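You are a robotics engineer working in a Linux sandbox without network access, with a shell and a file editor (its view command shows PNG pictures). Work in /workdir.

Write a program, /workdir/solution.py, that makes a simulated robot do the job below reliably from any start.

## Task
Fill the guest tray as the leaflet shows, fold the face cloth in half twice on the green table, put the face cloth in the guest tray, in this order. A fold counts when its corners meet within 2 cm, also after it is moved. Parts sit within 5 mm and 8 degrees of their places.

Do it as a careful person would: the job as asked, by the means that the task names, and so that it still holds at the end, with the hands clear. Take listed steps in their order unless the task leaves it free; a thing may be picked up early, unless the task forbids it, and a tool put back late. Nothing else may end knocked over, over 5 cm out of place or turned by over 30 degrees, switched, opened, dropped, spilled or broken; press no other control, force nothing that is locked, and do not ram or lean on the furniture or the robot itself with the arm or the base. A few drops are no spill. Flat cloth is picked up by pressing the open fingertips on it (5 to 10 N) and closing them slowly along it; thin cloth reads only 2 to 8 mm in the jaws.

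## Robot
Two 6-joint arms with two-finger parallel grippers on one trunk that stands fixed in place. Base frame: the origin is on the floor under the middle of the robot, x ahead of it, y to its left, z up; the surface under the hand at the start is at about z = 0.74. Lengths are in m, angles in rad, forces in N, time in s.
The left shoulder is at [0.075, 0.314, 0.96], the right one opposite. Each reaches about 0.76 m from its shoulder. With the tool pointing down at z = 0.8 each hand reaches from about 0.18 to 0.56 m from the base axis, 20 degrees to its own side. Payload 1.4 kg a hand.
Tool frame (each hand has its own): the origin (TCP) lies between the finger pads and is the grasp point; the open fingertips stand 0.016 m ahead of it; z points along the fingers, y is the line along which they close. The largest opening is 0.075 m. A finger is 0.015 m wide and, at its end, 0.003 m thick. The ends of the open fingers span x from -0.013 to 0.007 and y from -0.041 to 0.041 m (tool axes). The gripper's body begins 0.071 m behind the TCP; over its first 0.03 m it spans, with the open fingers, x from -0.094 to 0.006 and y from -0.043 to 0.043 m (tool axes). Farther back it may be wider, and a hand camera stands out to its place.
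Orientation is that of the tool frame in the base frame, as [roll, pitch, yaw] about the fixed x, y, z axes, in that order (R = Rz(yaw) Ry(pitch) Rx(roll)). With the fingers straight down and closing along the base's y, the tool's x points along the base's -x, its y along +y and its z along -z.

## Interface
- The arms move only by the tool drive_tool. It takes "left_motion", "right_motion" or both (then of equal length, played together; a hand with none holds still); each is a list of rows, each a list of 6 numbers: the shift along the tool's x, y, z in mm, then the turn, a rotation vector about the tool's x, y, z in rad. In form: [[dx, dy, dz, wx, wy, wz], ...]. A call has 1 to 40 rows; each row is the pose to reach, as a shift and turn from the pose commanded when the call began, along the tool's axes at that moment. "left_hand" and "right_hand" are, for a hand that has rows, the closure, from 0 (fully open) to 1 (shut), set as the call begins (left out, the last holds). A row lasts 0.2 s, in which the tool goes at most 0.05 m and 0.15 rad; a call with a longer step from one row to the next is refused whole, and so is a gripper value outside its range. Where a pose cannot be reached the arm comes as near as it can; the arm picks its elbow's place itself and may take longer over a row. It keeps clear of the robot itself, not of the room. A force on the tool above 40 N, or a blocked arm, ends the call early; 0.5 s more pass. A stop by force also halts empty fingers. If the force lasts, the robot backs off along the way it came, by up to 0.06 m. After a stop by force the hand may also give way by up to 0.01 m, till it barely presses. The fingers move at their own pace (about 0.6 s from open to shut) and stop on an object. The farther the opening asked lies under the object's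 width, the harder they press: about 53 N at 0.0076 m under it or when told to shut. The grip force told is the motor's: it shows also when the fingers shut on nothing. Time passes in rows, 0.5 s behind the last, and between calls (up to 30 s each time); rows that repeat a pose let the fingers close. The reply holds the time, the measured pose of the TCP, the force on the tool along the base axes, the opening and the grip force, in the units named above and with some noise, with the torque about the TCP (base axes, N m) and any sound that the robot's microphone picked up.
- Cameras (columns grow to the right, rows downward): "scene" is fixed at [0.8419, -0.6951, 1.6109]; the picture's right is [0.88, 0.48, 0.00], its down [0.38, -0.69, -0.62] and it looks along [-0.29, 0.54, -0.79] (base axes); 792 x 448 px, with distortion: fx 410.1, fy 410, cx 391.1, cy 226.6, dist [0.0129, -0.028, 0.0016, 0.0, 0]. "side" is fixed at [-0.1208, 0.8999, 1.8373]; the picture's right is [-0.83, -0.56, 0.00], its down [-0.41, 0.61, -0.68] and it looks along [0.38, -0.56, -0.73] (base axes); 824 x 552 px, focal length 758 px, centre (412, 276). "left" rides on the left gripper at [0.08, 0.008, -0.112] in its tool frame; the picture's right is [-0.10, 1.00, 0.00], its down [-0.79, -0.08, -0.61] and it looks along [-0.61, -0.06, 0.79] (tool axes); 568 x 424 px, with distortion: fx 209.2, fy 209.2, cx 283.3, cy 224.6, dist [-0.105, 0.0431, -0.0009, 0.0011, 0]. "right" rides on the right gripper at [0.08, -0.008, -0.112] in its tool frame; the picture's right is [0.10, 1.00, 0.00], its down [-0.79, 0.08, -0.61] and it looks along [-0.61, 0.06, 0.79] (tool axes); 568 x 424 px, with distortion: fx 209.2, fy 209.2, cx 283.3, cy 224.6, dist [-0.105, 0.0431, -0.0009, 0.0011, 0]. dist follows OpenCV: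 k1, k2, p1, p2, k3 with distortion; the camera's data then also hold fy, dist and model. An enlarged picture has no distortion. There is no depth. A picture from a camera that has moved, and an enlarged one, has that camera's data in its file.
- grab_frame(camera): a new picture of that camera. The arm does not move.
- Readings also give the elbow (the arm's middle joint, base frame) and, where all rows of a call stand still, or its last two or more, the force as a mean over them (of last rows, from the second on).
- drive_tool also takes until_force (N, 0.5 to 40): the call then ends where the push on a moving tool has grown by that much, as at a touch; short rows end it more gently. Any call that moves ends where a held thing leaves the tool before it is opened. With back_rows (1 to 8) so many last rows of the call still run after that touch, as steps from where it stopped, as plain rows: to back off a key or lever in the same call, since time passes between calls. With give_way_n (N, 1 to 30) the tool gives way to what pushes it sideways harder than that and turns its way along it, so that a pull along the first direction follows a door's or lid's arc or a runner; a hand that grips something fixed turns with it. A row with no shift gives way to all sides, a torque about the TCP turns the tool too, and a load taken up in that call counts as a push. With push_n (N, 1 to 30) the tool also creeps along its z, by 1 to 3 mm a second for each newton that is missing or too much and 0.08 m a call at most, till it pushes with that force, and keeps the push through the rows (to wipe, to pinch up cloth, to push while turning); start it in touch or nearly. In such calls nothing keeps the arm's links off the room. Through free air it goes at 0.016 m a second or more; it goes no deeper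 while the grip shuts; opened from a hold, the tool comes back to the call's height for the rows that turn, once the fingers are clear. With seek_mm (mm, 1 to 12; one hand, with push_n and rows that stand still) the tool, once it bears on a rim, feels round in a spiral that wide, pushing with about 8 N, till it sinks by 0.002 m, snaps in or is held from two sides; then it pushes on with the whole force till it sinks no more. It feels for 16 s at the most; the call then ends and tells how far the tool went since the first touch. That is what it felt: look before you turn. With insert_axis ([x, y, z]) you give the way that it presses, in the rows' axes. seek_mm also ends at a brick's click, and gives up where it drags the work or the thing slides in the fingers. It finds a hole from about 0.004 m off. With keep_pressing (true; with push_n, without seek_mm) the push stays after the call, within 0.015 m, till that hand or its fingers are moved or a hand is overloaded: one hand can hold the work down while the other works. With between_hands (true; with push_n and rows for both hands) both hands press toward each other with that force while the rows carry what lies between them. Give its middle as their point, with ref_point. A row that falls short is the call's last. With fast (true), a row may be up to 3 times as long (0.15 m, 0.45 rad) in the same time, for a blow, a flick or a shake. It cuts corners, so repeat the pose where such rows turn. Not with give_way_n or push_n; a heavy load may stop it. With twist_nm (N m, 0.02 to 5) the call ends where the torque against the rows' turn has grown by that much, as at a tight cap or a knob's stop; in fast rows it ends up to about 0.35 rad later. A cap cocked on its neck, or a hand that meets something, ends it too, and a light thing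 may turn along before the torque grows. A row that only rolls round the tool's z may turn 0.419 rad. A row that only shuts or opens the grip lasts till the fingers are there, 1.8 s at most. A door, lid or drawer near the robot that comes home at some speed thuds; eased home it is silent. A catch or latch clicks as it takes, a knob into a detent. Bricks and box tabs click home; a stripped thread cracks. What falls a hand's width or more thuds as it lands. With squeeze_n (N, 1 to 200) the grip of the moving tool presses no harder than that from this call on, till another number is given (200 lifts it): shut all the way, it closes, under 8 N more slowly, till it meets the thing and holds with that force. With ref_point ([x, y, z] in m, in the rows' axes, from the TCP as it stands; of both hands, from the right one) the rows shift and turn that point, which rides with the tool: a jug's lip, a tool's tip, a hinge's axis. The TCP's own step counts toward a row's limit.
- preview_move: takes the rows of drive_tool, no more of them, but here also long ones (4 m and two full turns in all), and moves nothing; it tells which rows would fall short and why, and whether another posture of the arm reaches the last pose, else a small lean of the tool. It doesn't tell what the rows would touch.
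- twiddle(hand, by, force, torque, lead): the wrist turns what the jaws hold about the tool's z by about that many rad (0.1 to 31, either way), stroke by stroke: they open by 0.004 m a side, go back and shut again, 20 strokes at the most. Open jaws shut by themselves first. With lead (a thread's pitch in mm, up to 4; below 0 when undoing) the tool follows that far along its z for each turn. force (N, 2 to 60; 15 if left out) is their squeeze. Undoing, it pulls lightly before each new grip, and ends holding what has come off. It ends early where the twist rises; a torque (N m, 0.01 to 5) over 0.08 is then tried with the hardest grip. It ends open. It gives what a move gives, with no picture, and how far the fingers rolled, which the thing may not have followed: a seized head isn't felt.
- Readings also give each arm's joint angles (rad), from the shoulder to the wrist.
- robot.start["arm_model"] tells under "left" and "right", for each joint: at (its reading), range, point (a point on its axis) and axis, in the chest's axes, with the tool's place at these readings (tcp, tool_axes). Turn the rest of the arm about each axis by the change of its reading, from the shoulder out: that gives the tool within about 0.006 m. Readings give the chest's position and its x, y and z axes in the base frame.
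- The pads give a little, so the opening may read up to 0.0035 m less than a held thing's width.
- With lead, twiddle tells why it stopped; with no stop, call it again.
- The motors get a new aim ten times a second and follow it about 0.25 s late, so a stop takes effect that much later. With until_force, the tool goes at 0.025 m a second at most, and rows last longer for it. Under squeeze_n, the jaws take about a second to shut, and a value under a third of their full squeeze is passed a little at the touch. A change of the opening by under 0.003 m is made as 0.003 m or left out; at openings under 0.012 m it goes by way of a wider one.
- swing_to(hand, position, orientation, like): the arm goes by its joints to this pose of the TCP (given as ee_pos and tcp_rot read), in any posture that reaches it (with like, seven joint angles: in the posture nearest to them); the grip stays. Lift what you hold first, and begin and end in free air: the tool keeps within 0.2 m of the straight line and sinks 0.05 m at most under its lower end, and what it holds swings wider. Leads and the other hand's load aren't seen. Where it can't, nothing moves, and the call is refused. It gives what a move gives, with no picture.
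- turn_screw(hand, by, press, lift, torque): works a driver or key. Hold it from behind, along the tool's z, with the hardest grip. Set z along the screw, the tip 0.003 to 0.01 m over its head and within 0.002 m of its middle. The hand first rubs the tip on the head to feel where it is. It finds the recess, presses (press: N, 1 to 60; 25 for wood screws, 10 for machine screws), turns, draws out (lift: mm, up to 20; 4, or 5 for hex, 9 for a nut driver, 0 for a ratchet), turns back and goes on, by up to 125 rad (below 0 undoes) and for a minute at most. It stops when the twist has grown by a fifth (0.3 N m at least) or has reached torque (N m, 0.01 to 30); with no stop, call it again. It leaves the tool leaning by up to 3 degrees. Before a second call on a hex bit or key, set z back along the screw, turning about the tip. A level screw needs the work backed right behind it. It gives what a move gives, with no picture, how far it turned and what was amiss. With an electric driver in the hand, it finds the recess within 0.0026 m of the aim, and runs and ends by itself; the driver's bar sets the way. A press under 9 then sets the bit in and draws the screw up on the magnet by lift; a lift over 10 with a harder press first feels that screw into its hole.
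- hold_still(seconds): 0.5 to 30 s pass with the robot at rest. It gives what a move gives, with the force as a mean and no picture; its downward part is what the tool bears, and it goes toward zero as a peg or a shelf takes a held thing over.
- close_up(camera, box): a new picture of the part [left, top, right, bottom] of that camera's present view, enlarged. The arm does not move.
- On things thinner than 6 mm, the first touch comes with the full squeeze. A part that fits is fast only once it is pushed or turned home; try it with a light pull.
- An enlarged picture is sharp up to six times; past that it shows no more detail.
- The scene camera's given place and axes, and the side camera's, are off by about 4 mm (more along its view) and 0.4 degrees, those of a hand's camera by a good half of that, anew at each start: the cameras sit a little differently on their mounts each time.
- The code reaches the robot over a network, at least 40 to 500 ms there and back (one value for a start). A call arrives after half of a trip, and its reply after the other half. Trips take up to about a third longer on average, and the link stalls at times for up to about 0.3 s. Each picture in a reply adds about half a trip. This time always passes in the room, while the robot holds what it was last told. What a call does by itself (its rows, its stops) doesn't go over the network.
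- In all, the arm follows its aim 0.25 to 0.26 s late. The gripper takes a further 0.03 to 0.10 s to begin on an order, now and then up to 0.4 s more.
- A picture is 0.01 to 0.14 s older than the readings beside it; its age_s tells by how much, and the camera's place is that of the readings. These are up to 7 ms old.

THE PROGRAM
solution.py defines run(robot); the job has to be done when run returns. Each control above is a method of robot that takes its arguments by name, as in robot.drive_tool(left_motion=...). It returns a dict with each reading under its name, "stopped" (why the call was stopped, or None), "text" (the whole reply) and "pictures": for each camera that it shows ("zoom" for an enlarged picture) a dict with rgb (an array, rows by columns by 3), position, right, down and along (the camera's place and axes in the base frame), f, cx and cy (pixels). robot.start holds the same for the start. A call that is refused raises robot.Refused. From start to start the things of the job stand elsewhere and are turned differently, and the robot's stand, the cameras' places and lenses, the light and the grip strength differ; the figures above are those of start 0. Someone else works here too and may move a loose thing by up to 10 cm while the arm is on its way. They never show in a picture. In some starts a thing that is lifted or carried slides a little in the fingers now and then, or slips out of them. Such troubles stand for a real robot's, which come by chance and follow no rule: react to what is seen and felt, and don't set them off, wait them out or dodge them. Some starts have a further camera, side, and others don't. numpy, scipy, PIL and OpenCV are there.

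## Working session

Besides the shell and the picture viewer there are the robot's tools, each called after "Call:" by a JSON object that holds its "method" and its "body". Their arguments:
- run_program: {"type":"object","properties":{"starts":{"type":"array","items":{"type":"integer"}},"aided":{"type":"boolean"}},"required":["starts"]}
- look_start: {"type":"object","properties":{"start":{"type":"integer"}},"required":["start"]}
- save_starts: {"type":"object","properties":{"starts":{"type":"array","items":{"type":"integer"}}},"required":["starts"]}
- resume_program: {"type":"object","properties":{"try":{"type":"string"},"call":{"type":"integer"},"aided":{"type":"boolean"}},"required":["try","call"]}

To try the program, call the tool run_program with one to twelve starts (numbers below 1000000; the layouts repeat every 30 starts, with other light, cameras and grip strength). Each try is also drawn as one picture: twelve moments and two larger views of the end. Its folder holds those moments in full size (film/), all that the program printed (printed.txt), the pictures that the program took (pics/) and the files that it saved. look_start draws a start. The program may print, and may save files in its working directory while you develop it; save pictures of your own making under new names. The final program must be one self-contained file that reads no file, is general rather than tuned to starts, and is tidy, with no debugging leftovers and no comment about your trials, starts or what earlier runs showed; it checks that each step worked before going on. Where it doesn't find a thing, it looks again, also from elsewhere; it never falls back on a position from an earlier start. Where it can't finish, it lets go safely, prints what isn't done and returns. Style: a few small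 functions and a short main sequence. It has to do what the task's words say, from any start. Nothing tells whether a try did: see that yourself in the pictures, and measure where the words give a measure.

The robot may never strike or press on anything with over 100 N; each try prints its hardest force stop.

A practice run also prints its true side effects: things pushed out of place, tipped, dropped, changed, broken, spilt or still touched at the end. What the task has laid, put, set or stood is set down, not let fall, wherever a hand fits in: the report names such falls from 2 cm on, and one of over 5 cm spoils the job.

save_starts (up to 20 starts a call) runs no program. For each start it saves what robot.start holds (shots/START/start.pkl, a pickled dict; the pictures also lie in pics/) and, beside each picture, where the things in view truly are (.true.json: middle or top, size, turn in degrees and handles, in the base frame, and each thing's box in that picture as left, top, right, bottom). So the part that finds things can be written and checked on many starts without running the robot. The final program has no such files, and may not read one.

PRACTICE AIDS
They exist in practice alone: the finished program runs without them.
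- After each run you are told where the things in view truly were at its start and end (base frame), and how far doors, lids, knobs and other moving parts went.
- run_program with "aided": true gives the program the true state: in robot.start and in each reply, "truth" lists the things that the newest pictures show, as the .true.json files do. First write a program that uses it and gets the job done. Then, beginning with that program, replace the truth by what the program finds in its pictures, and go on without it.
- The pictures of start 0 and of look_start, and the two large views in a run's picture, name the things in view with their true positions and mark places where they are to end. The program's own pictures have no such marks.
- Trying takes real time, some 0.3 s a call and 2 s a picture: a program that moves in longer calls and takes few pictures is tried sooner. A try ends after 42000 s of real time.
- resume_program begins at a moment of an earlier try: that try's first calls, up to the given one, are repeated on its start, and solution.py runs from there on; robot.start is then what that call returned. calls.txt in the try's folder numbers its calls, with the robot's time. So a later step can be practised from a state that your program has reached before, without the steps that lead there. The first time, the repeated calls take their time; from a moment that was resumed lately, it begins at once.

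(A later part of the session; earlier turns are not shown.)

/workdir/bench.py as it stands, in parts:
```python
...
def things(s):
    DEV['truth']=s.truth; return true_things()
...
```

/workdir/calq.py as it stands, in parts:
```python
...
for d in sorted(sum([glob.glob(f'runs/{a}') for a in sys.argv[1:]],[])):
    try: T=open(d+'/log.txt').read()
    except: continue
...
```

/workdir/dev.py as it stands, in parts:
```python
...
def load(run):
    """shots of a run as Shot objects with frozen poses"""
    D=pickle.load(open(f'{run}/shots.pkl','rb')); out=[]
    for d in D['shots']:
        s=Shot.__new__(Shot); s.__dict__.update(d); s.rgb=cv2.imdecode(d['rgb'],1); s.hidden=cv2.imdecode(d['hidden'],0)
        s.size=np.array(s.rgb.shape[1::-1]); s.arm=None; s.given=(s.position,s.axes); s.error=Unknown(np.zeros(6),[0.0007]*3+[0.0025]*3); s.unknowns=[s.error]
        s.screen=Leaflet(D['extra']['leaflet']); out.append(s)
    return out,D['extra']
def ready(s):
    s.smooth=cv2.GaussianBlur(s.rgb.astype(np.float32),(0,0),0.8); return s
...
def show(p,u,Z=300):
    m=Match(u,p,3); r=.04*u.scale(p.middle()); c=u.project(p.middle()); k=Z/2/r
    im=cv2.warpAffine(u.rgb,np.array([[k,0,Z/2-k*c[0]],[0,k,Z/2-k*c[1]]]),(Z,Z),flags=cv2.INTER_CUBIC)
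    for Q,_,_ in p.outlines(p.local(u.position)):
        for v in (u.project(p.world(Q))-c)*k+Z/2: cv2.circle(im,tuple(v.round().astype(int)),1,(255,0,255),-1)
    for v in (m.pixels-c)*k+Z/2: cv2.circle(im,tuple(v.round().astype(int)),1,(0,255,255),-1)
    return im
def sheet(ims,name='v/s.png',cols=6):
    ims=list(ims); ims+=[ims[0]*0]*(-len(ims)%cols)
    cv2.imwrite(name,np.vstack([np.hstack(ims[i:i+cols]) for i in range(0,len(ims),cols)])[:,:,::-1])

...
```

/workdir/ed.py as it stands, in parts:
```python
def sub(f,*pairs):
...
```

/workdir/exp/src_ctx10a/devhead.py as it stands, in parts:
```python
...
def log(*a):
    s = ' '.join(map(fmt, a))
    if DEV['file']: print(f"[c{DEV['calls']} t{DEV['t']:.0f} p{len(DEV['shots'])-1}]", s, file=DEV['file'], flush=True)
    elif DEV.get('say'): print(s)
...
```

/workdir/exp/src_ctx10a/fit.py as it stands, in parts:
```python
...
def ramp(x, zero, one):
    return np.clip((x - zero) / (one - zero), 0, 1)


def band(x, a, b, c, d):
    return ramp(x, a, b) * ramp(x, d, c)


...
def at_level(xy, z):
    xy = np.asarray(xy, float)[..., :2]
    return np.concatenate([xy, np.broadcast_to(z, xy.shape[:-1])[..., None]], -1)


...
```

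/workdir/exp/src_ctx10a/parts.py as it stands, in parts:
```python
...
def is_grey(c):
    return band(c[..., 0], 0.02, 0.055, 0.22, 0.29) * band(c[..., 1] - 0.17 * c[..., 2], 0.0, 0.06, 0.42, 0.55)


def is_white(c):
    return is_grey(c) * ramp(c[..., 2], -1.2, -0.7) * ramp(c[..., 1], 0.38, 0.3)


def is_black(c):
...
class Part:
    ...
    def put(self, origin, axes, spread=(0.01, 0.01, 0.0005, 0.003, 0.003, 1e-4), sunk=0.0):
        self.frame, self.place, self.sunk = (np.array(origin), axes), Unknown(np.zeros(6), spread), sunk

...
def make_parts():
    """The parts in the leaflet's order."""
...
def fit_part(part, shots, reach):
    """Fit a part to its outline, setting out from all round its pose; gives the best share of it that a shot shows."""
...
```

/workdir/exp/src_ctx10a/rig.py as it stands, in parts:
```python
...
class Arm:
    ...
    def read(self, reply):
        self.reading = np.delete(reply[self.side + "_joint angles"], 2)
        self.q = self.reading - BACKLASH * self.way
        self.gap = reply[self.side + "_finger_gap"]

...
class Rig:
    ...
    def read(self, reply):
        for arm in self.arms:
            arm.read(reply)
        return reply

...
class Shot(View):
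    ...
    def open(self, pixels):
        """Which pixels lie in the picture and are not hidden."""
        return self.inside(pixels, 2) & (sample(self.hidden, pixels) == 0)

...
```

```bash
cd /workdir && cat src/corners.py src/fold.py exp/m1.py exp/cyc.py mass.sh; cat src/devhead.py
```

```text
# ------------------------------------------------- the corners of the layers

GRAIN, STROKE = 0.0003, 20


def viewpoints(scene, arm, target, outward, heading, lean):
    """Postures that move a hand's camera, without turning it, round a ring from which it sees a point."""
    axes = hand_axes(heading, lean)
    eyes = target[:2] + 0.05 * outward + ring(1, 6) * [0.04, 0.085] @ turn(2, heading)[:2, :2].T
    eyes = at_level(eyes, TABLE_Z + max(0.06 + (axes @ (arm.eye[0] - TOE))[2], 0.18))
    right, down, along = ((target - eyes) @ axes @ arm.eye[1]).T
    in_view = (np.abs(right) < 0.95 * along) & (np.abs(down + 0.43 * along) < 0.32 * along)
    postures = [arm.solve(eye - axes @ arm.eye[0], axes, 0.06) for eye in eyes[in_view]]
    return [q for q in postures if q is not None and arm.leeway(q) > 0.006]


def shots_around(scene, target, outward):
    """Close shots of a point from above and from outside."""
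    options = []
    for arm, aside, lean in itertools.product(scene.rig.arms, np.arange(-8, 8) * np.pi / 8, np.arange(-6, 9) * 0.1):
        postures = viewpoints(scene, arm, target, outward, angle_of(-outward) + aside, lean)
        options.append((len(postures) - 0.3 * abs(aside) - lean ** 2 - arm.distance(target), arm, postures))
    for _, arm, postures in sorted(options, key=first, reverse=True):
        postures = [q for q in postures if scene.room(arm, q, OPENING).min() > 0.004]
        if len(postures) > 3:
            make_way(scene, arm)
            for q in postures:
                travel(scene, arm, q, OPENING)
                scene.rig.rest()
                yield scene.rig.look(arm, target + at_level(ring(0.04, 8), 0.0))
                dev_note(DEV["note"], (target[:2] + 0.012 * outward, -outward))
            return
    raise Trouble("a corner of the cloth cannot be looked at")


def stroke(angle, start, end):
    """A filter that averages over a stretch of the ray at this angle."""
    along, aside = np.moveaxis(np.stack(np.meshgrid(*[np.arange(-STROKE, STROKE + 1)] * 2), -1) @ turn(2, angle)[:2, :2], -1, 0)
    weights = np.maximum(1 - np.abs(aside), 0) * (along >= start * STROKE) * (along <= end * STROKE)
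    return weights / weights.sum()


def edge_starts(image, seen, angles):
    """For each angle and pixel, how clearly a sharp edge sets out from there; shadows have soft edges."""
    fine, coarse = [np.stack(np.gradient(cv2.GaussianBlur(image, (0, 0), blur), axis=(1, 0))) for blur in (0.8, 2.5)]
    sharp, soft = [np.einsum("iyxc,jyxc->yxij", fine, slopes).reshape(*seen.shape, 4) for slopes in (fine, coarse)]
    grain = 5 * np.median(sharp[seen] @ [1, 0, 0, 1]) + 1e-6
    for angle in angles:
        along, across = [np.outer(way, way).ravel() for way in turn(2, angle)[:2, :2].T.astype(np.float32)]
        edges = np.maximum(sharp @ (across - 2 * along) - 1.4 * np.maximum(soft @ across, 0), 0) ** 2 / (sharp @ across + 1e-6)
        edges = cv2.dilate((seen * edges / (edges + grain)).astype(np.float32), None)
        near, far, behind = [cv2.filter2D(edges, -1, stroke(angle, *stretch)) for stretch in ((0.1, 0.5), (0.5, 1), (-0.7, -0.2))]
        yield np.minimum(near, far) - 0.5 * behind


def corner_rays(shot, target, sides):
    """The rays to what looks like corners of the cloth with edges along these two ways, and how much it does."""
    grid = target + at_level(np.stack(np.meshgrid(*[np.arange(-0.045, 0.045, GRAIN)] * 2), -1) @ sides, 0.0)
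    pixels = shot.project(grid)
    seen = ndimage.minimum_filter(shot.open(pixels), 7)
    if not seen.any():
        return np.zeros((0, 3)), np.zeros(0)
    swerves = np.radians(np.arange(-35, 36, 7))
    starts = np.array(list(edge_starts(np.sqrt(sample(shot.smooth, pixels) + 4), seen, np.r_[swerves, swerves + np.pi / 2])))
    ones, others = np.split(starts, 2)
    square_or_sharper = np.maximum.accumulate(others).take(np.arange(len(swerves)) + 1, 0, mode="clip")
    inside = shot.colours(shot.project(grid + at_level(0.002 * sides.sum(0), 0.0)))
    cloth = ramp(cv2.blur(ramp(inside[..., 1] + 0.5 * inside[..., 0], 0.05, 0.2), (7, 7)), 0.1, 0.5)
    scores = np.minimum(ones, square_or_sharper).max(0) * cloth
    found = (scores == ndimage.maximum_filter(scores, 11)) & (scores > 0.2)
    return unit(grid[found] - shot.position), scores[found]


def crossings(shots, sightings, level):
    """The points near a level where well scored rays of several shots meet; each ray counts for one point."""
    rays, scores = map(np.concatenate, zip(*sightings))
    views = np.repeat(np.arange(len(shots)), [len(own) for own, _ in sightings])
    across = np.eye(3) - rays[:, :, None] * rays[:, None]
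    feet = np.einsum("nij,nj->ni", across, np.array([shot.position for shot in shots])[views])
    i, j = np.nonzero(views[:, None] < views)
    points = np.linalg.solve(across[i] + across[j], (feet[i] + feet[j])[..., None])[..., 0]
    points = points[np.abs(points[:, 2] - level) < 0.03]
    passes = np.exp(-0.5 * np.sum((np.einsum("nij,pj->pni", across, points) - feet) ** 2, -1) / 0.001 ** 2)
    while len(points):
        support = np.mean([(passes * scores)[:, views == view].max(1, initial=0) for view in range(len(shots))], 0)
        if support.max() < 0.3:
            return
        weights = passes[support.argmax()] * scores
        yield np.linalg.solve(np.tensordot(weights, across, 1), weights @ feet)
        scores = scores * (passes[support.argmax()] < 0.2)


def layer_corners(scene, corners, index, height):
    """The corners of the layers that show at one corner of the folded cloth, from the lowest up."""
    inward = unit(unit(corners[index - 1] - corners[index]) + unit(corners[index - 3] - corners[index]))
    sides = unit(np.array([inward - leftwards(inward), inward + leftwards(inward)]))
    target = at_level(corners[index] + 0.012 * inward, TABLE_Z + height)
    shots = list(shots_around(scene, target, -inward))
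    found = list(crossings(shots, [corner_rays(shot, target, sides) for shot in shots], target[2]))
    log(DEV["note"], len(shots), shots[0].arm.side, [(p * 1000).round(1) for p in found])
    return np.array(sorted(found, key=lambda point: point[2]))


# --------------------------------------------------------- folding the cloth

LAY_DOUBLE = np.array([(-0.04, 0.32), (-0.04, 0.31), (-0.04, 0.3), (0, 0.28), (0.06, 0.26), (0.12, 0.228), (0.175, 0.18),
                       (0.205, 0.135), (0.13, 0.125), (0.08, 0.085), (0.065, 0.06), (0.03, 0.012)])
CARRY_HEIGHT = 0.21
TUNE = dict(slack=0, short=0.0415, out=0.013, tilt=0.6, high=0.09, end=0.033, bite=0.038, w=0.58, drag=0.005, scoop=0.3, force=8, grab=0.06, w2=0.45,
            tilts=(0.19, 0.24, 0.33, 0.5, 0.6), lay=((0.075, 0.21, -0.3), (0.075, 0.12, -0.3), (0.055, 0.08, -0.3), (0.025, 0.045, -0.25), (0, 0.022, -0.2)))


def fold_first(scene, square):
    """Lift the flat cloth by its near corners, lay its far half down, and bring the corners on to the other two."""
    rig, ends = scene.rig, square[[3, 0]]
    edge = unit(ends[1] - ends[0])
    plan = plan_laying(scene, ends, [LAY_DOUBLE] * 2)
    if not plan:
        raise Trouble("the cloth is out of reach")
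    poses, shifts, ways = plan
    hover(scene, poses, NIP_GAP)
    errors = [sight_corner(scene, arm, end, SIDES[arm.side] * edge, leftwards(edge), 0.005) - end for arm, end in zip(rig.arms, ends)]
    if np.abs(errors).max() > 0.02:
        raise Trouble("the cloth is not where it was")
    held = nip(scene, {arm: shifted(poses[arm], 0.7 * error) for arm, error in zip(rig.arms, errors)}, shifts)
    ends = ends + 0.7 * np.array(errors)
    carry(scene, {arm: way[:-1] + [way[-2]] * 2 for arm, way in ways.items()})
    corners = [sight_corner(scene, arm, work_place(scene) + [0.02, side * SIDE / 2], [0, -side], [1, 0], 0.003)
               for arm, side in zip(rig.arms, (1, -1))]
    along = unit(corners[1] - corners[0])
    if abs(np.linalg.norm(corners[1] - corners[0]) - SIDE + 0.003) > 0.012:
        raise Trouble("the lower half of the cloth does not lie flat")
    swerve, goals = turn(2, angle_of(along) - angle_of(ends[1] - ends[0])), {}
    for arm, corner, end in zip(rig.arms, corners, ends):
        # The upper layer is laid a little askew: it will run ahead on the inside of the second fold.
        log("lower", arm.side, corner)
        corner = corner + 0.01 * along + {"left": -0.004, "right": 0.001}[arm.side] * leftwards(along)
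        goals[arm] = tips_at(corner + swerve[:2, :2] @ (held[arm] - end), 0, swerve @ poses[arm][1])
        log("goal", arm.side, end, held[arm], corner, tips(goals[arm]))
    set_down(scene, goals, leftwards(along), 0.01)


def scoop(scene, arm, poses, gaps):
    """Pinch up both layers of an edge: the hand tilts as it closes, so that the outer finger stays on the table."""
    hover(scene, {arm: poses[0]}, gaps[0])
    confirm_outline(scene, arm)
    sunk = touch_down(scene, {arm: poses[0]}, TUNE["force"])[arm][0][2] - poses[0][0][2]
    for pose, gap in zip(poses[1:], gaps[1:]):
        with contextlib.suppress(Slip):
            scene.rig.play({arm: [pressing(arm, lifted(pose, sunk), TUNE["force"])] * 3}, {arm: gap}, NIP_SQUEEZE)
        log("scoop", arm.gap * 1000, (tips(arm.pose()) - tips(pose)) * 1000, DEV["last"][arm.side + "_wrist_force"])


def fold_second(scene, strip):
    """Turn the left end of the strip over on to its right end, in an arc that keeps it taut, and sweep its edge open."""
    (arm, watcher), gaps = scene.rig.arms, (0.062, 0.042, 0.022, 0.0)
    along = unit(strip[:2].mean(0) - strip[2:].mean(0))
    across = leftwards(along)
    held = [TUNE["w"], 1 - TUNE["w"]] @ strip[2:] + TUNE["bite"] * along
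    end = [1 - TUNE["w"], TUNE["w"]] @ strip[:2] - TUNE["short"] * along - TUNE["out"] * across
    stages = [(held - along * max(gap, 0.01) / 2, 0, -tilt) for gap, tilt in zip(gaps, (0.07, 0.1, TUNE["scoop"] * 0.65, TUNE["scoop"]))]
    stages += [(held + (end - held) * (1 - np.cos(angle)) / 2, 0.012 + (TUNE["end"] - 0.012) * angle / np.pi + TUNE["high"] * np.sin(angle),
                np.interp(angle, (0.3, 2), (-TUNE["scoop"], TUNE["tilt"]))) for angle in np.linspace(0.1, np.pi, 15)]
    stages += [(end + 0.055 * along, 0.033, 0.35), (end + 0.055 * along, 0.1, 0.2)]
    make_way(scene, watcher)
    travel(scene, watcher, watcher.solve(*reaching(watcher, strip[0] + [0.04, -0.34], 0.24, 1.0)), 1e-4)
    for most, lean in itertools.product((0.6, 0.45), (0.35, 0.5, 0.2, 0.65)):
        way = tilted_way([(spot, height, min(tilt, most)) for spot, height, tilt in stages], along, 1, lean)
        if all(is_free(scene, {arm: [shifted(pose, slide) for pose in way]}) for slide in (0.004 * along, -0.012 * along - 0.006 * across)):
            log("flip", lean, most)
            corner = sight_corner(scene, watcher, strip[0], across, -along, 0.006)
            scoop(scene, arm, way, gaps)
            log("slide1", sight_corner(scene, watcher, strip[0], across, -along, 0.006) - corner)
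            carry(scene, {arm: way[len(gaps):-9]}, 0.12)
            slide = sight_corner(scene, watcher, strip[0], across, -along, 0.006) - corner
            log("slide2", slide)
            way = [shifted(pose, slide) for pose in way[-9:]]
            carry(scene, {arm: way[:-2] + [way[-3]] * 2}, 0.12)
            scene.rig.settle(arm, way[-3][0], 0.003, weights=(1, 1, 0.3), rounds=2)
            dev_zoom(scene, "held")
            scene.rig.grip({arm: 0.04})
            return scene.rig.follow({arm: way[-2:]}, 0.08)
    raise Trouble("the cloth is out of reach")


def folded_to(scene, depth, height):
    """The corners of the folded cloth, which has to be half as wide as the flat one, and so deep."""
    outline = see_cloth(scene, height)
    corners = quadrangle(outline)
    log("folded", corners, side_lengths(corners), shortfalls(outline, corners))
    if np.abs(side_lengths(corners) - [SIDE / 2, depth] * 2).max() > 0.025 or shortfalls(outline, corners).max() > 0.025:
        raise Trouble("the fold is not neat")
    return corners


def tilted_way(stages, along, side, lean):
    """The tool's poses for stages of spot, height and tilt, with the fingers closing along a direction."""
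    across = leftwards(along)
    return [tips_at(spot, height, spin(at_level(across, 0.0) * tilt) @ hand_axes(angle_of(side * across), lean))
            for spot, height, tilt in stages]


def ways_into_bay(scene, arm, pose, side, lean):
    """The rating and the poses of each way to lay the cloth, which hangs from its open edge, into the bay."""
    middle = scene.tray.world([*Tray.bay, 0])[:2]
    for quarter in np.arange(4) * np.pi / 2:
        along = turn(2, scene.tray.place.value[2] + quarter)[:2, 0]
        end = middle + (TUNE["grab"] - SIDE / 4 - TUNE["drag"]) * along
        way = [tips_at(tips(pose) + 0.03 * unit(pose[1][:, 1] * [side, side, 0]) * -1, height, pose[1]) for height in (0.09, CARRY_HEIGHT)]
        way += tilted_way([(end + back * along, height, tilt) for back, height, tilt in TUNE["lay"]], along, side, lean)
        with contextlib.suppress(Trouble):
            way[:4] = [within_reach(arm, high) for high in way[:4]]
            if ease(arm, way[-1]) is not None and is_free(scene, {arm: [pose, *way]}):
                yield ease(arm, way[-1]) + 0.2 * way[-1][1][:, 1] @ pose[1][:, 1] - 0.2 * np.sin(quarter), way, along


def put_in_bay(scene, packet):
    """Pinch the open edge of the folded cloth and lay it in the tray's bay."""
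    arm, gaps = scene.rig.right, (OPENING, 0.058, 0.042, 0.028, 0.0)
    make_way(scene, arm)
    along = unit(packet[2:].mean(0) - packet[:2].mean(0))
    held = [1 - TUNE["w2"], TUNE["w2"]] @ packet[:2] + TUNE["grab"] * along
    stages = [(held - along * max(gap, 0.018) * np.cos(tilt) / 2, 0.007, -tilt) for gap, tilt in zip(gaps, TUNE["tilts"])]
    options = []
    for side, lean in itertools.product((1, -1), (0.05, -0.2, 0.28, -0.42, 0.5)):
        poses = tilted_way(stages, along, side, lean)
        if is_free(scene, {arm: [lifted(poses[0], HOVER), *poses]}):
            options += [(rating - lean ** 2, poses, side, lean) for rating, _, _ in ways_into_bay(scene, arm, poses[-1], side, lean)]
    if not options:
        raise Trouble("the cloth is out of reach")
    _, poses, side, lean = max(options, key=first)
    log("grab", side, lean)
    scoop(scene, arm, poses, gaps)
    dev_zoom(scene, "held")
    pose = poses[-1]
    for _ in range(3):
        _, way, along = max(ways_into_bay(scene, arm, pose, side, lean), key=first, default=[None] * 3)
        if not way:
            raise Trouble("the bay is out of reach")
        carry(scene, {arm: way[:3]}, 0.1)
        dev_zoom(scene, "carried", 0.15)
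        before = scene.tray.world(Tray.corners)
        scene.find_tray_again([scene.overview(), scene.rig.look(arm)])
        if np.abs(scene.tray.world(Tray.corners) - before).max() < 0.008:
            break
    carry(scene, {arm: way[3:] + way[-1:]}, 0.07)
    dev_zoom(scene, "held")
    for gap in (0.035, 0.055, OPENING):
        scene.rig.follow({arm: [shifted(way[-1], -along * (gap - 0.015) / 2)] * 2}, gaps={arm: gap})
    lift_off(scene, [arm])
    log("bay", along, scene.tray.place.value)
    return unit(leftwards(along) - along)


def take_from_bay(scene):
    """Bring the cloth from the bay back to the work place, high over the parts."""
    arm, middle = scene.rig.right, scene.outline.mean(0)
    options = [option for across in ring(1, 8)[:4] for option in footings(scene, arm, middle, across, OPENING)]
    if not options:
        raise Trouble("the cloth is out of reach")
    pose = lifted(max(options, key=first)[1], Tray.floor + 0.008)
    make_way(scene, arm)
    hover(scene, {arm: pose}, OPENING)
    nip(scene, {arm: pose}, {arm: np.zeros(2)}, 14)
    carry(scene, {arm: [reaching(arm, middle, height, heading_of(arm, pose)) for height in (0.1, 0.25, 0.38)]})
    dev_zoom(scene, "carried", 0.2)
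    let_go(scene)
def run(robot):
    rig=Rig(Spy(robot)); rng=np.random.default_rng(int(abs(rig.lenses['scene'].position[0])*1e5)+PAR.get('seed',0)); scene=None
    try:
        table,tray,leaflet,shots=survey(rig)
        scene=Scene(rig,table,tray,leaflet)
        for s in shots: s.screen=leaflet
        take_stock(scene,[scene.overview(),shots[2],shots[4],shots[9],shots[11],shots[17]])
        log('MB',dev_mem()); fill_tray(scene); dev_save(scene); TUNE.update(PAR.get('fix',{}))
        for k in range(PAR['n']):
            if time.time()-DEV['t0']>PAR['limit']*60: break
            for name,v in PAR['vary'].items(): TUNE[name]=v[rng.integers(len(v))]
            log('TUNE',{n:TUNE[n] for n in PAR['vary']},round(time.time()-DEV['t0']))
            if k: guarded(scene,clear_bay)
            guarded(scene,cycle,k)
        make_way(scene); fill_tray(scene)
    except Exception:
        log(traceback.format_exc()); print(traceback.format_exc()[-200:])
    finally:
        dump(scene and dict(table=scene.table.place.value,tray=scene.tray.place.value,leaflet=scene.leaflet.place.value))
def peek(scene,Q,i,note,h):
    DEV['note']=note; return layer_corners(scene,Q,i,h)
def from_packet(scene,k):
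    Q=folded_to(scene,SIDE/2,.012); peek(scene,Q,0,'C2',.014)
    way=put_in_bay(scene,Q); make_way(scene); dev_zoom(scene,'LAID',.14); dev_save(scene,f'bay{k}.pkl')
    o=see_cloth(scene,.018); Q=quadrangle(o); log('folded',Q,side_lengths(Q),shortfalls(o,Q)); i=int((Q@way).argmax()); peek(scene,Q,i,'C3',.02)
    if k<2: peek(scene,Q,(i+1)%4,'C4',.02)
def cycle(scene,k):
    global BITE,NIP_GAP
    Q=spread(scene); log('FLAT',dev_cloth()); dev_save(scene,f'flat{k}.pkl')
    BITE=TUNE.get('nip',.032); NIP_GAP=BITE+.01
    try: fold_first(scene,Q)
    finally: BITE,NIP_GAP=.032,.042
    make_way(scene); dev_zoom(scene,'FOLD1',.16); dev_save(scene,f'strip{k}.pkl')
    Q=folded_to(scene,SIDE,.006); peek(scene,Q,3,'C1',.008); peek(scene,Q,0,'C0',.008)
    fold_second(scene,Q); make_way(scene); dev_zoom(scene,'FOLD2'); dev_save(scene,f'packet{k}.pkl')
    from_packet(scene,k)
def clear_bay(scene):
    for _ in range(3):
        if not scene.tray.covers(at_level(see_cloth(scene,.012).mean(0),TABLE_Z)): return
        take_from_bay(scene); log('TAKEN',dev_cloth(),[dev_offset(scene,p) for p in scene.parts[2:]])
def guarded(scene,f,*a):
    try: f(scene,*a); return True
    except Trouble as t:
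        log('TROUBLE',t); let_go(scene)
#!/bin/bash
# mass.sh mN "k=v" : full-run dev build with PAR
cd /workdir; echo "PAR=dict($2)" > /tmp/par.py; ./mk.sh /tmp/par.py exp/cyc.py exp/$1.py
import pickle, time, os, traceback
DEV = dict(shots=[], t0=time.time(), calls=0, t=0, truth=None, file=None)
def fmt(a):
    if isinstance(a, (np.ndarray, np.floating, float)): return str(np.round(np.asarray(a, float), 4).tolist())
    if isinstance(a, (list, tuple)): return '[' + ', '.join(map(fmt, a)) + ']'
    return str(a)
def log(*a):
    s = ' '.join(map(fmt, a))
    if DEV['file']: print(f"[c{DEV['calls']} t{DEV['t']:.0f} p{len(DEV['shots'])-1}]", s, file=DEV['file'], flush=True)
    elif DEV.get('say'): print(s)
def keep(shot):
    if DEV['file']: shot.truth = DEV['truth']; shot.call = DEV['calls']; DEV['shots'].append(shot)
    if len(DEV['shots']) > 30: DEV['shots'][-31] = packed(DEV['shots'][-31])
def packed(s):
    return s if isinstance(s, dict) else dict(rgb=cv2.imencode('.jpg', s.rgb, [cv2.IMWRITE_JPEG_QUALITY, 97, cv2.IMWRITE_JPEG_SAMPLING_FACTOR, cv2.IMWRITE_JPEG_SAMPLING_FACTOR_444])[1] if str(getattr(s, 'note', ''))[:1] != 'C' else cv2.imencode('.png', s.rgb)[1], position=s.position, axes=s.axes, focal=s.focal, centre=s.centre, dist=s.dist, tint=s.tint,
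              hidden=cv2.imencode('.png', s.hidden)[1], cam=s.arm.side if s.arm else 'scene', q=s.q, truth=s.truth, call=s.call, note=getattr(s, 'note', None),
              hands=getattr(s, 'hands', None))
def dev_mem():
    import resource
    return resource.getrusage(resource.RUSAGE_SELF).ru_maxrss // 1024
class Spy:
    def __init__(s, robot):
        s.r = robot; s.start = robot.start; s.Refused = robot.Refused; DEV['truth'] = robot.start.get('truth'); DEV['file'] = open('log.txt', 'w')
    def __getattr__(s, name):
        def call(**k):
            DEV['calls'] += 1
            o = getattr(s.r, name)(**k)
            DEV['t'] = o.get('t', DEV['t']); DEV['truth'] = o.get('truth', DEV['truth']); DEV['last'] = o
            for line in o['text'].split('\n'):
                if not line.startswith(('left', 'right', 'chest', 't:', 'taken')) and 'times' not in line: log('  >>', line)
            return o
        return call
def true_things():
    T = {}
    for t in DEV['truth'] or []:
        n = t['name'].split()[-1]
        if 'centre' in t and 'cheese' not in t['name']: T[{'tube': 'balm'}.get(n, n)] = t
    return T
def dump(extra=None):
    S = [packed(s) for s in DEV['shots']]
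    pickle.dump(dict(shots=S, extra=extra), open('shots.pkl', 'wb'))
    log('real time', round(time.time() - DEV['t0']), 'cpu', round(time.process_time()), 'MB', dev_mem())

def dev_pose(t):
    return np.array(t['centre']), t['tilt']
def dev_true(part):
    t = true_things().get(part.name)
    return t and [((np.array(t['centre']) - part.world([0, 0, max(t['size'][2], part.height) / 2 if part.name == 'candle' else part.height / 2])) * 1000).round(1), t['tilt']]
def dev_offset(scene, part):
    T = true_things(); t, y = T.get(part.name), T.get('tray')
    if not t or not y: return None
    seat = np.array(y['centre']) + turn(2, scene.tray.place.value[2]) @ [*Tray.pockets[part.name if part.name != 'soap' else 'dish'][:2], 0]
    return [((np.array(t['centre']) - seat)[:2] * 1000).round(1), 'foot', round((t['foot_top_z'][0] - .74) * 1000), 'tilt', t['tilt']]

def dev_save(scene, name='state.pkl'):
    rig = scene.rig
    D = dict(table=scene.table.place.value, tray=scene.tray.place.value, leaflet=scene.leaflet.place.value, scene_error=rig.scene_error.value,
             tints={(k.side if k else 'scene'): v for k, v in rig.tints.items()}, lenses={k: {a: b for a, b in v.__dict__.items() if a != 'rgb'} for k, v in rig.lenses.items()},
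             parts=[(p.frame and p.pose(), p.stowed) for p in scene.parts], calls=DEV['calls'],
             arms=[dict(offsets=a.offsets.value, stand=a.stand.value, mount=a.mount.value, **{k: getattr(a, k) for k in ('way', 'trim', 'goal', 'sent', 'parked', 'eye', 'limits', 'base', 'side')}) for a in rig.arms])
    pickle.dump(D, open(name, 'wb')); log('SAVED', name, DEV['calls'])
def dev_load(robot, D):
    rig = Rig.__new__(Rig); rig.robot = robot; rig.arms = []
    for d in D['arms']:
        a = Arm.__new__(Arm); a.__dict__.update(d); a.load = a.hold = None
        for k in ('offsets', 'stand', 'mount'): setattr(a, k, Unknown(d[k], 0.001))
        a.read(robot.start); a.parked_bulk = a.bulk(a.parked); rig.arms.append(a)
    rig.left, rig.right = rig.arms; rig.scene_error = Unknown(D['scene_error'], 0.001)
    rig.tints = {getattr(rig, k, None): v for k, v in D['tints'].items()}; rig.lenses = {}
    for k, v in D['lenses'].items(): rig.lenses[k] = View.__new__(View); rig.lenses[k].__dict__.update(v)
    scene = Scene(rig, Table(D['table']), Tray(D['tray']), Leaflet(D['leaflet'])); rig.screen = scene.leaflet
    for p, (pose, stowed) in zip(scene.parts, D['parts']):
        p.stowed = stowed
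        if pose: p.put(*pose)
    DEV['calls'] = D['calls']; DEV['scene'] = scene
    return scene
def dev_cloth():
    c = true_things().get('cloth')
    return c and [(np.array(c['own_corners']) * 1000 - [0, 0, 740]).round().astype(int).tolist(), c['lies_open']]
def dev_outline(outline, note):
    if DEV['file']:
        DEV['shots'][-1].note = note; DEV['shots'][-1].hands = DEV['outline'] = dict(outline=outline, marks=[]); log(note, dev_cloth())
def dev_mark(points):
    if DEV['file']: DEV['outline']['marks'] = np.array(points)
def dev_note(note, more=None):
    if DEV['file']: DEV['shots'][-1].note = note; DEV['shots'][-1].hands = more
def dev_why(*a):
    DEV['why'] = fmt(a)
    if DEV.get('whys'): log('why', *a)
def dev_zoom(scene, note, r=0.11):
    c = true_things().get('cloth')
    if DEV['file'] and c:
        at = tips(min(scene.rig.arms, key=lambda a: a.pose()[0][2]).pose()) if note in ('held', 'carried') else at_level(c['centre'], .75)
        scene.rig.look(None, at + block([-r, -r, -.01], [r, r, 0], 1)).note = note
        log(note, dev_cloth(), [((tips(a.pose()) * 1000).round(), a.gap) for a in scene.rig.arms if a.pose()[0][2] < .95])
```

```bash
cd /workdir && cat src/outline.py src/survey.py; cat mk.sh par.sh ed.py bench.py
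```

```text
# ------------------------------------------------------- the cloth's outline

SIDE, CELL = 0.3, 0.002
CLOTH_LOOKOUTS = {"left": (0.25, 0.26, 0.98, 0, -0.1, 0), "right": (0.9, 0.32, 1.0, 0, 0.05, 0)}


def is_purple(c):
    blueness = c[..., 1] + 0.5 * np.minimum(c[..., 0], 0.3) - 0.1 * np.clip(c[..., 2], -1.5, 0.5)
    return ramp(blueness, 0.3, 0.54) * band(c[..., 0], 0.03, 0.1, 0.5, 0.65)


def cloth_outline(scene, shots, height):
    """The outline, anticlockwise, of what looks like cloth at this height in every shot that sees it."""
    spans = [np.arange(-size / 2 - 0.04, size / 2 + 0.04, CELL) for size in scene.table.size]
    cells = scene.table.world(at_level(np.stack(np.meshgrid(*spans), -1), height))
    votes = np.full(cells.shape[:2], 2.0, np.float32)
    for shot in shots:
        if shot.position[0] > scene.leaflet.place.value[0]:
            shot.hide(scene.leaflet.corners(), 0.008)
        pixels = shot.project(cells)
        votes = np.where(shot.open(pixels), np.minimum(votes, sample(shot.painted(is_purple), pixels)), votes)
    mask = cv2.GaussianBlur(votes % 2, (0, 0), 1.0) > 0.5
    loops = cv2.findContours(mask.astype(np.uint8), cv2.RETR_EXTERNAL, cv2.CHAIN_APPROX_NONE)[0]
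    if max(map(cv2.contourArea, loops), default=0) < 0.06 * (SIDE / CELL) ** 2:
        raise Trouble("the cloth is not found")
    loop = max(loops, key=cv2.contourArea)[::-1, 0]
    return along_loop(cells[loop[:, 1], loop[:, 0], :2], CELL)[0]


def see_cloth(scene, height=0.003):
    """The cloth's outline from the scene camera and from both hands."""
    rig = scene.rig
    make_way(scene)
    shots = [scene.overview()]
    rig.swing({arm: lookout(arm, *CLOTH_LOOKOUTS[arm.side]) for arm in rig.arms}, gaps={arm: 0.0 for arm in rig.arms})
    rig.rest()
    shots += [rig.look(arm) for arm in rig.arms]
    rig.swing({arm: arm.parked for arm in rig.arms})
    scene.find_tray_again(shots)
    scene.heap, scene.outline = None, cloth_outline(scene, shots, height)
    dev_outline(scene.outline, "seen")
    return scene.outline


def confirm_outline(scene, arm):
    """Make sure that a hand's camera finds cloth all along the inside of the last outline."""
    shot = scene.rig.look(arm)
    inside = scene.outline + 0.012 * leftwards(unit(np.roll(scene.outline, -5, 0) - np.roll(scene.outline, 5, 0)))
    pixels = shot.project(at_level(inside, TABLE_Z + 0.004))
    if np.mean(is_table(shot.colours(pixels)) * shot.open(pixels)) > 0.15:
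        raise Trouble("the cloth is not where it was")


def share_open(outline):
    return cv2.contourArea(outline.astype(np.float32)) / SIDE ** 2


def leftwards(way):
    return np.asarray(way)[..., 1::-1] * [-1, 1]


def angle_of(way):
    return np.arctan2(way[..., 1], way[..., 0])


def nearest(outline, point):
    return outline[np.linalg.norm(outline - point, axis=1).argmin()]


def quadrangle(outline):
    """Where the four straight sides of an outline meet, anticlockwise from the near right."""
    corners = cv2.boxPoints(cv2.minAreaRect(outline.astype(np.float32))).astype(float)
    normals = unit(leftwards(np.roll(corners, -1, 0) - corners))
    offsets = np.sum(normals * corners, 1)
    for width in (0.012, 0.006, 0.004):
        misses = outline @ normals.T - offsets
        for i in range(4):
            weights = (np.abs(misses).argmin(1) == i) / (1 + (misses[:, i] / width) ** 2) ** 2 + 1e-9
            normal = np.linalg.eigh(np.cov(outline.T, aweights=weights))[1][:, 0]
            if abs(normal @ normals[i]) > 0.9:
                normals[i] = normal * np.sign(normal @ normals[i])
            offsets[i] = np.average(outline @ normals[i], weights=weights)
    corners = np.array([np.linalg.solve(normals[[i - 1, i]], offsets[[i - 1, i]]) for i in range(4)])
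    return np.roll(corners, -corners.sum(1).argmin(), 0)


def side_lengths(corners):
    return np.linalg.norm(np.roll(corners, -1, 0) - corners, axis=1)


def shortfalls(outline, corners):
    """How far the outline stays from each corner."""
    return np.array([np.linalg.norm(nearest(outline, corner) - corner) for corner in corners])


def straight_edges(outline):
    """The ends of the outline's long straight stretches, and how much each end looks like a corner of the cloth."""
    def bend(reach):
        ahead, behind = (np.roll(outline, int(k * reach / CELL), 0) - outline for k in (-1, 1))
        return wrap(angle_of(ahead) - angle_of(-behind))
    wide, sharp = bend(0.05), bend(0.016)
    likeness = band(wide, 1.0, 1.4, 1.8, 2.3) * ramp(sharp, 0.7, 1.2)
    ends = np.flatnonzero((sharp + wide == ndimage.maximum_filter1d(sharp + wide, 25, mode="wrap")) & (sharp + wide > 0.7))
    ends = np.r_[ends, np.flatnonzero((wide == ndimage.minimum_filter1d(wide, 25, mode="wrap")) & (wide < -0.5))]
    for i, j in itertools.permutations(ends, 2):
        stretch = np.roll(outline, -i, 0)[:(j - i) % len(outline) + 1]
        length = np.linalg.norm(stretch[-1] - stretch[0])
        bulge = np.abs((stretch - stretch[0]) @ leftwards(unit(stretch[-1] - stretch[0]))).max()
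        if 0.22 < length < 0.37 and bulge < 0.008 + 0.04 * length:
            yield outline[[i, j]], likeness[[i, j]]


def sight_corner(scene, arm, guess, along, inward, height):
    """Where a hand's camera sees a corner of the cloth whose edges run the given ways."""
    shot = scene.rig.look(arm, at_level(guess + ring(0.08, 8), TABLE_Z))
    steps = np.stack(np.meshgrid(*[np.arange(-80, 81) / 1000] * 2), -1)
    grid = guess + steps @ [along, inward]
    pixels = shot.project(at_level(grid, TABLE_Z + height))
    votes = (2 * sample(shot.painted(is_purple), pixels) - 1) * shot.open(pixels)
    depth = steps[50:-50, 50:-50].min(-1)
    pattern = np.sign(depth) * (np.abs(depth) < 0.0075)
    scores = cv2.filter2D(votes, -1, pattern / np.abs(pattern).sum(), borderType=cv2.BORDER_CONSTANT)
    corner = grid.reshape(-1, 2)[scores.argmax()]
    log("corner", guess, corner, scores.max(), dev_cloth())
    dev_note("corner")
    if scores.max() < 0.5:
        raise Trouble("a corner of the cloth is not seen")
    return corner


# ---------------------------------------------------- survey and calibration

# Inward bearing, distance and height of the TCP; inward heading, lean and inward roll of the tool.
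LOOKOUTS = [(0.35, 0.24, 1.02, 0, 0.1, 0), (0.1, 0.33, 0.97, 0, 0, 1.2), (0.0, 0.4, 0.92, 0, 0.1, 0.2),
            (0.3, 0.3, 0.92, 1.3, 0.35, -1.0), (0.5, 0.26, 0.9, 0, -0.35, 0), (0.9, 0.36, 0.97, 0, 0.05, -1.3),
            (0.9, 0.47, 0.92, -1.0, 0.35, 0.6), (0.5, 0.42, 1.05, 0, 0.55, 0), (0.7, 0.6, 0.89, 0, 0.65, 0)]


def lookout(arm, bearing, distance, height, heading, lean, roll):
    inward = -SIDES[arm.side]
    position = at_level(arm.base + distance * turn(2, inward * bearing)[:, 0], height)
    return inverse(arm.side, position, hand_axes(inward * (bearing + heading), lean, inward * roll))


def parking_posture(rig, arm):
    """A folded posture that keeps out of the scene camera's view of the table."""
    lens = rig.lenses["scene"]
    costs = []
    postures = [np.array([swivel, -0.5, 1.9, 1.2, np.pi / 2, 0]) for swivel in (-0.3, -0.7, -1.1, -1.5)]
    for q in postures:
        shadow = lens.on_level(lens.project(np.concatenate(arm.solids(q))), TABLE_Z)
        costs.append(np.mean(box_distance(shadow[:, :2], (0.17, -0.55), (0.9, 0.55)) < 0) - 0.01 * q[0])
    return postures[np.argmin(costs)]


def calibrate(rig, shots, table, tray, reaches):
    """Fit the arms, the cameras, the table and the tray to all the shots together."""
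    free = [table.place, tray.place] + [u for shot in shots for u in shot.unknowns]
    return refine(shots, [table, tray], free, reaches)


def survey(rig):
    """Find the table, the tray and the leaflet, and calibrate the arms on them."""
    for arm in rig.arms:
        arm.parked = parking_posture(rig, arm)
        arm.parked_bulk = arm.bulk(arm.parked)
    rig.swing({arm: arm.parked for arm in rig.arms})
    wide = rig.look()
    table = find_table(wide)
    tray, close = find_tray(rig, wide)
    shots = [wide, close]
    for arm in rig.arms:
        for place in LOOKOUTS:
            rig.swing({arm: lookout(arm, *place)})
            rig.rest()
            shots.append(rig.look(arm))
        rig.swing({arm: arm.parked})
    for arm in rig.arms:
        own = [shot for shot in shots if shot.arm is arm]
        log("coarse", refine(own, [table, tray], [arm.offsets, arm.stand], (48, 32, 16)))
    log("calibration", calibrate(rig, shots, table, tray, (12, 6, 3, 3)))
    leaflet = rig.screen = find_leaflet([shot for shot in shots if shot.arm and shot.position[2] > 1.07], table)
    for shot in shots:
        shot.hide(leaflet.corners(), 0.005)
    log("calibration", calibrate(rig, shots, table, tray, (3,)))
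    return table, tray, leaflet, shots
#!/bin/bash
# mk.sh exp/file.py : dev build
cd /workdir; (for f in $(cat src/ORDER); do cat src/$f.py; done; cat src/devhead.py; cat "$@") > solution.py; python3 -m py_compile solution.py; date
grep -oE "^(def|class) \w+" solution.py | sort | uniq -d | sed 's/^/DUPLICATE /' >&2
#!/bin/bash
# par.sh cN state "dict(...)"
cd /workdir; echo "PAR=dict($3)" > /tmp/par.py; ./mkr.sh "/tmp/par.py exp/h.py exp/cyc.py exp/$1.py" $2 >/dev/null
def sub(f,*pairs):
    s=open(f).read()
    for a,b in zip(pairs[::2],pairs[1::2]):
        if isinstance(a,tuple):
            i=s.index(a[0]); j=s.index(a[1],i) if a[1] else len(s); s=s[:i]+b+s[j:]
        else:
            assert s.count(a)==1,(f,a,s.count(a)); s=s.replace(a,b)
    open(f,'w').write(s)
# offline benchmark of part fitting on stored hand/scene shots
exec(open('/workdir/dev.py').read())
import glob,collections
def things(s):
    DEV['truth']=s.truth; return true_things()
def cases(runs,every=1):
    for run in runs:
        S,X=load(run)
        for i,s in enumerate(S):
            if i<19 or s.cam=='scene' or i%every: continue
            T=things(s); ready(s)
            for p in make_parts():
                t=T.get(p.name)
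                if not t or t['tilt']>2: continue
                o=at_level(t['centre'],t['foot_top_z'][0]); p.put(o,np.eye(3))
                if np.linalg.norm(o-s.position)>.25 or s.sees(p.world(p.corners)).mean()<.45: continue
                if p.name=='dish' and np.linalg.norm(np.subtract(T.get('soap',dict(centre=[0,0,0]))['centre'],t['centre'])[:2])<.05: continue
                kind='table' if o[2]<.743 else 'seat' if o[2]<.7535 and Tray(X['tray']).covers(o) else 'held'
                yield run[5:],i,s,p,o,kind
if __name__=='__main__':
    R=collections.defaultdict(list); bad=[]; rng=np.random.default_rng(0)
    for run,i,s,p,o,kind in cases(sorted(sum([glob.glob('runs/'+a) for a in sys.argv[1:]],[]))):
        p.put(o,np.eye(3),(.004,.004,.003,.01,.01,1e-4),.012*(kind=='seat')); sh=fit_part(p,[s],.004); li=likeness(p,[s],p.pose()[0][None],UP)[0]
        bad.append((sh,run,i,p.name,kind,show(p,s,190)))
        p.put(o+at_level(ring(.06,12)[rng.integers(12)],0),np.eye(3)); neg=fit_part(p,[s],.004)
        R[p.name,kind].append((sh,li,neg))
    for k,v in sorted(R.items()):
        v=np.array(v); print(k,len(v),'share',np.percentile(v[:,0],[0,5,25,50]).round(2),'like',np.percentile(v[:,1],[25,50]).round(2),'neg',np.percentile(v[:,2],[90,100]).round(2))
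    bad.sort(key=first); ims=[]
    for b in bad[:16]: cv2.putText(b[-1],f'{b[1][9:]} {b[2]} {b[4]} {b[0]:.2f}',(2,12),0,.45,(255,255,255)); ims.append(b[-1])
    sheet(ims,cols=8)
```

```bash
cd /workdir && python3 bench.py '064_*' 2>&1 | grep -E "dish|balm" ; python3 - <<'E'
from ed import sub
sub('src/parts.py',
'''def is_white(c):
    return is_grey(c) * ramp(c[..., 2], -1.2, -0.7) * ramp(c[..., 1], 0.38, 0.3)
''','''def is_white(c):
    glare = band(c[..., 0], -0.08, -0.04, 0.2, 0.25) * band(c[..., 1], 0.08, 0.13, 0.33, 0.4) * ramp(c[..., 2], 0.18, 0.25)
    return np.maximum(is_grey(c) * ramp(c[..., 2], -1.2, -0.7) * ramp(c[..., 1], 0.38, 0.3), glare)
''')
E
python3 bench.py '064_*' 2>&1 | grep -E "dish|balm"; cat src/fit.py | sed -n 1,147p | grep -n "^def \|^class " ; grep -n "^def \|^class " src/things.py src/cam.py src/kin.py
```

```text
('balm', 'held') 2 share [0.22 0.24 0.32 0.41] like [0. 0.] neg [0.12 0.13]
('balm', 'seat') 3 share [0.3  0.36 0.58 0.86] like [0.1  0.24] neg [0.14 0.15]
('balm', 'table') 11 share [0.83 0.84 0.93 0.95] like [0.3  0.69] neg [0.05 0.14]
('dish', 'held') 7 share [0.23 0.28 0.57 0.85] like [0. 0.] neg [0.36 0.49]
('dish', 'seat') 4 share [0.46 0.47 0.47 0.61] like [0.59 0.66] neg [0.22 0.23]
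('dish', 'table') 12 share [0.22 0.24 0.34 0.9 ] like [0.43 0.53] neg [0.12 0.15]
('balm', 'held') 2 share [0.22 0.24 0.32 0.41] like [0. 0.] neg [0.12 0.13]
('balm', 'seat') 3 share [0.3  0.36 0.58 0.86] like [0.1  0.24] neg [0.14 0.15]
('balm', 'table') 11 share [0.83 0.84 0.93 0.95] like [0.3  0.69] neg [0.05 0.14]
('dish', 'held') 7 share [0.25 0.3  0.57 0.85] like [0.   0.22] neg [0.36 0.49]
('dish', 'seat') 4 share [0.46 0.48 0.54 0.66] like [0.59 0.66] neg [0.22 0.23]
('dish', 'table') 12 share [0.22 0.24 0.37 0.9 ] like [0.45 0.53] neg [0.12 0.15]
5:def chroma(rgb):
11:def table_tint(shot, known):
27:def first(pair):
31:def ramp(x, zero, one):
35:def band(x, a, b, c, d):
39:def is_table(c):
43:def is_wood(c):
47:def is_cloth(c):
51:def oblong(x, y):
55:def at_level(xy, z):
60:def along_loop(loop, step):
69:def silhouette(corners, eye, step):
78:def find_edges(shot, points, tangents, reach, score):
98:class Match:
117:def adjust(matches, free, noise):
139:def refine(shots, bodies, free, reaches):
src/things.py:5:class Slab:
src/things.py:23:def box_distance(points, low, high):
src/things.py:28:class Table(Slab):
src/things.py:40:class Tray(Slab):
src/things.py:73:class Leaflet(Slab):
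src/things.py:84:def find_oblong(shot, evidence, size, z, turns):
src/things.py:101:def find_table(shot):
src/things.py:108:def find_leaflet(shots, table):
src/things.py:125:def find_tray(rig, shot):
src/cam.py:5:class View:
src/cam.py:48:def sample(image, pixels):
src/kin.py:22:def turn(axis, angle):
src/kin.py:32:def unit(v):
src/kin.py:37:def wrap(angle):
src/kin.py:41:def hand_axes(heading, lean=0.0, roll=0.0):
src/kin.py:46:def forward(side, q):
src/kin.py:57:def inverse(side, position, axes):
src/kin.py:74:def jacobian(side, q):
```

View /workdir/v/s.png

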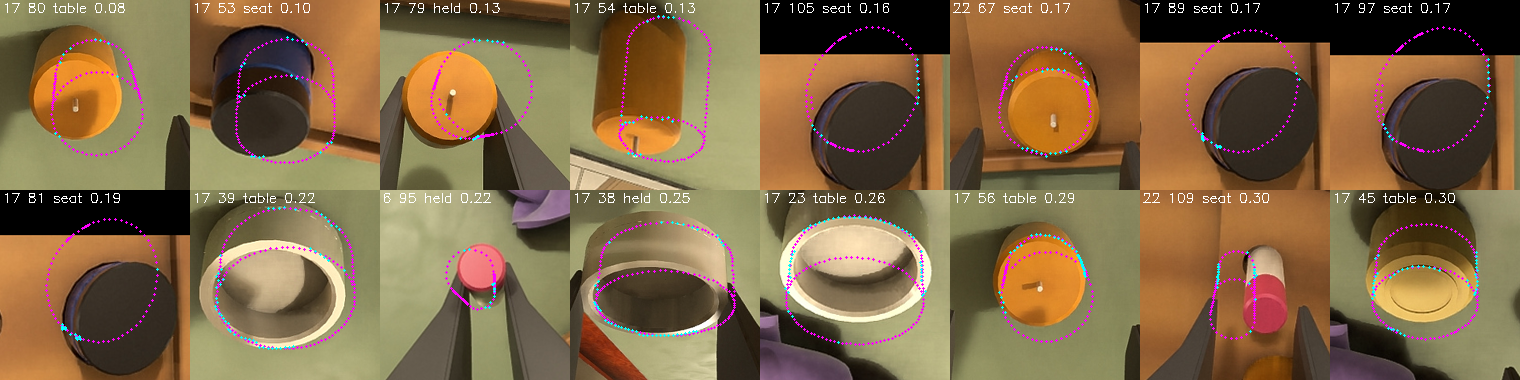

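```bash
cd /workdir && grep -H "close dish" runs/064_*/log.txt | cut -c1-170; cat > /tmp/t.py <<'E'
exec(open('/workdir/bench.py').read().split("if __name__")[0])
import re
ims=[]
for run in sorted(glob.glob('runs/064_*')):
    if not os.path.exists(run+'/shots.pkl'): continue
    S,X=load(run)
    for m in re.finditer(r'p(\d+)\] close dish (\S+) (\[.*?\])',open(run+'/log.txt').read()):
        s=S[int(m[1])]; ready(s); t=things(s)['dish']; p=make_parts()[0]; o=at_level(t['centre'],t['foot_top_z'][0])
        p.put(o,np.eye(3),(.01,.01,.005,.003,.003,1e-4)); sh=fit_part(p,[s],.005); print(run,m[1],m[2],round(sh,2),(p.place.value[:3]*1000).round(1)); ims.append(show(p,s,190))
sheet(ims,cols=8)
E
python3 /tmp/t.py
```

```text
runs/064_start0/log.txt:[c64 t94 p21] close dish 0.9485 [-2.225, 5.6729, -0.8496] true [[2.9, -1.0, 0.4], 0]
runs/064_start0/log.txt:[c75 t124 p23] close dish 0.6471 [-4.1052, -3.1123, -9.6478] true [[-0.4, -0.6, 9.6], 0]
runs/064_start17/log.txt:[c64 t118 p21] close dish 0.9576 [-0.8461, 0.4879, 1.366] true [[4.6, 5.7, -1.2], 0]
runs/064_start17/log.txt:[c76 t160 p23] close dish 0.6056 [0.1128, -2.7823, -6.5881] true [[4.8, 4.9, 6.6], 0]
runs/064_start17/log.txt:[c144 t324 p39] close dish 0.9859 [-4.0601, 1.1401, 2.0755] true [[10.5, 6.2, -2.1], 0]
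runs/064_start22/log.txt:[c64 t126 p21] close dish 0.9645 [-3.2278, -2.0418, 3.492] true [[-3.6, 2.2, -3.8], 0]
runs/064_start22/log.txt:[c76 t164 p23] close dish 0.9929 [-4.4673, 0.2124, -0.0126] true [[-5.3, 0.6, 0.0], 0]
runs/064_start6/log.txt:[c64 t109 p21] close dish 0.9375 [-1.0915, 2.9169, 6.6513] true [[-6.3, 1.1, -6.9], 0]
runs/064_start6/log.txt:[c76 t151 p23] close dish 0.8824 [1.5921, -0.6357, 1.0978] true [[-5.0, 2.1, -1.1], 0]
runs/064_start9/log.txt:[c64 t100 p21] close dish 0.9857 [-0.4484, -0.1821, 0.7672] true [[0.2, -2.2, -0.7], 0]
runs/064_start9/log.txt:[c75 t132 p23] close dish 0.9552 [-6.2299, -3.0629, -0.1215] true [[-0.2, -2.0, 0.1], 0]
runs/064_start9/log.txt:[c101 t182 p31] close dish 0.8963 [0.3907, -0.4464, -0.2931] true [[-0.1, -2.0, 0.1], 0]
runs/064_start0 21 0.9485 0.93 [-2.9  1.  -0.4]
runs/064_start0 23 0.6471 0.94 [-1.9 -1.4  0.4]
runs/064_start17 21 0.9576 0.95 [-4.6 -5.7  1.2]
runs/064_start17 23 0.6056 0.51 [-2.  -3.9 -6. ]
runs/064_start17 39 0.9859 0.99 [-10.5  -6.2   2.1]
runs/064_start22 21 0.9645 0.97 [ 3.5 -2.2  3.8]
runs/064_start22 23 0.9929 0.98 [ 5.3 -0.6 -0. ]
runs/064_start6 21 0.9375 0.46 [ 6.5 -1.1  5.5]
runs/064_start6 23 0.8824 0.86 [ 5.  -2.1  1. ]
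runs/064_start9 21 0.9857 0.99 [-0.2  2.2  0.7]
runs/064_start9 23 0.9552 0.96 [ 0.2  2.  -0.1]
runs/064_start9 31 0.8963 0.88 [ 0.1  2.  -0.1]
```

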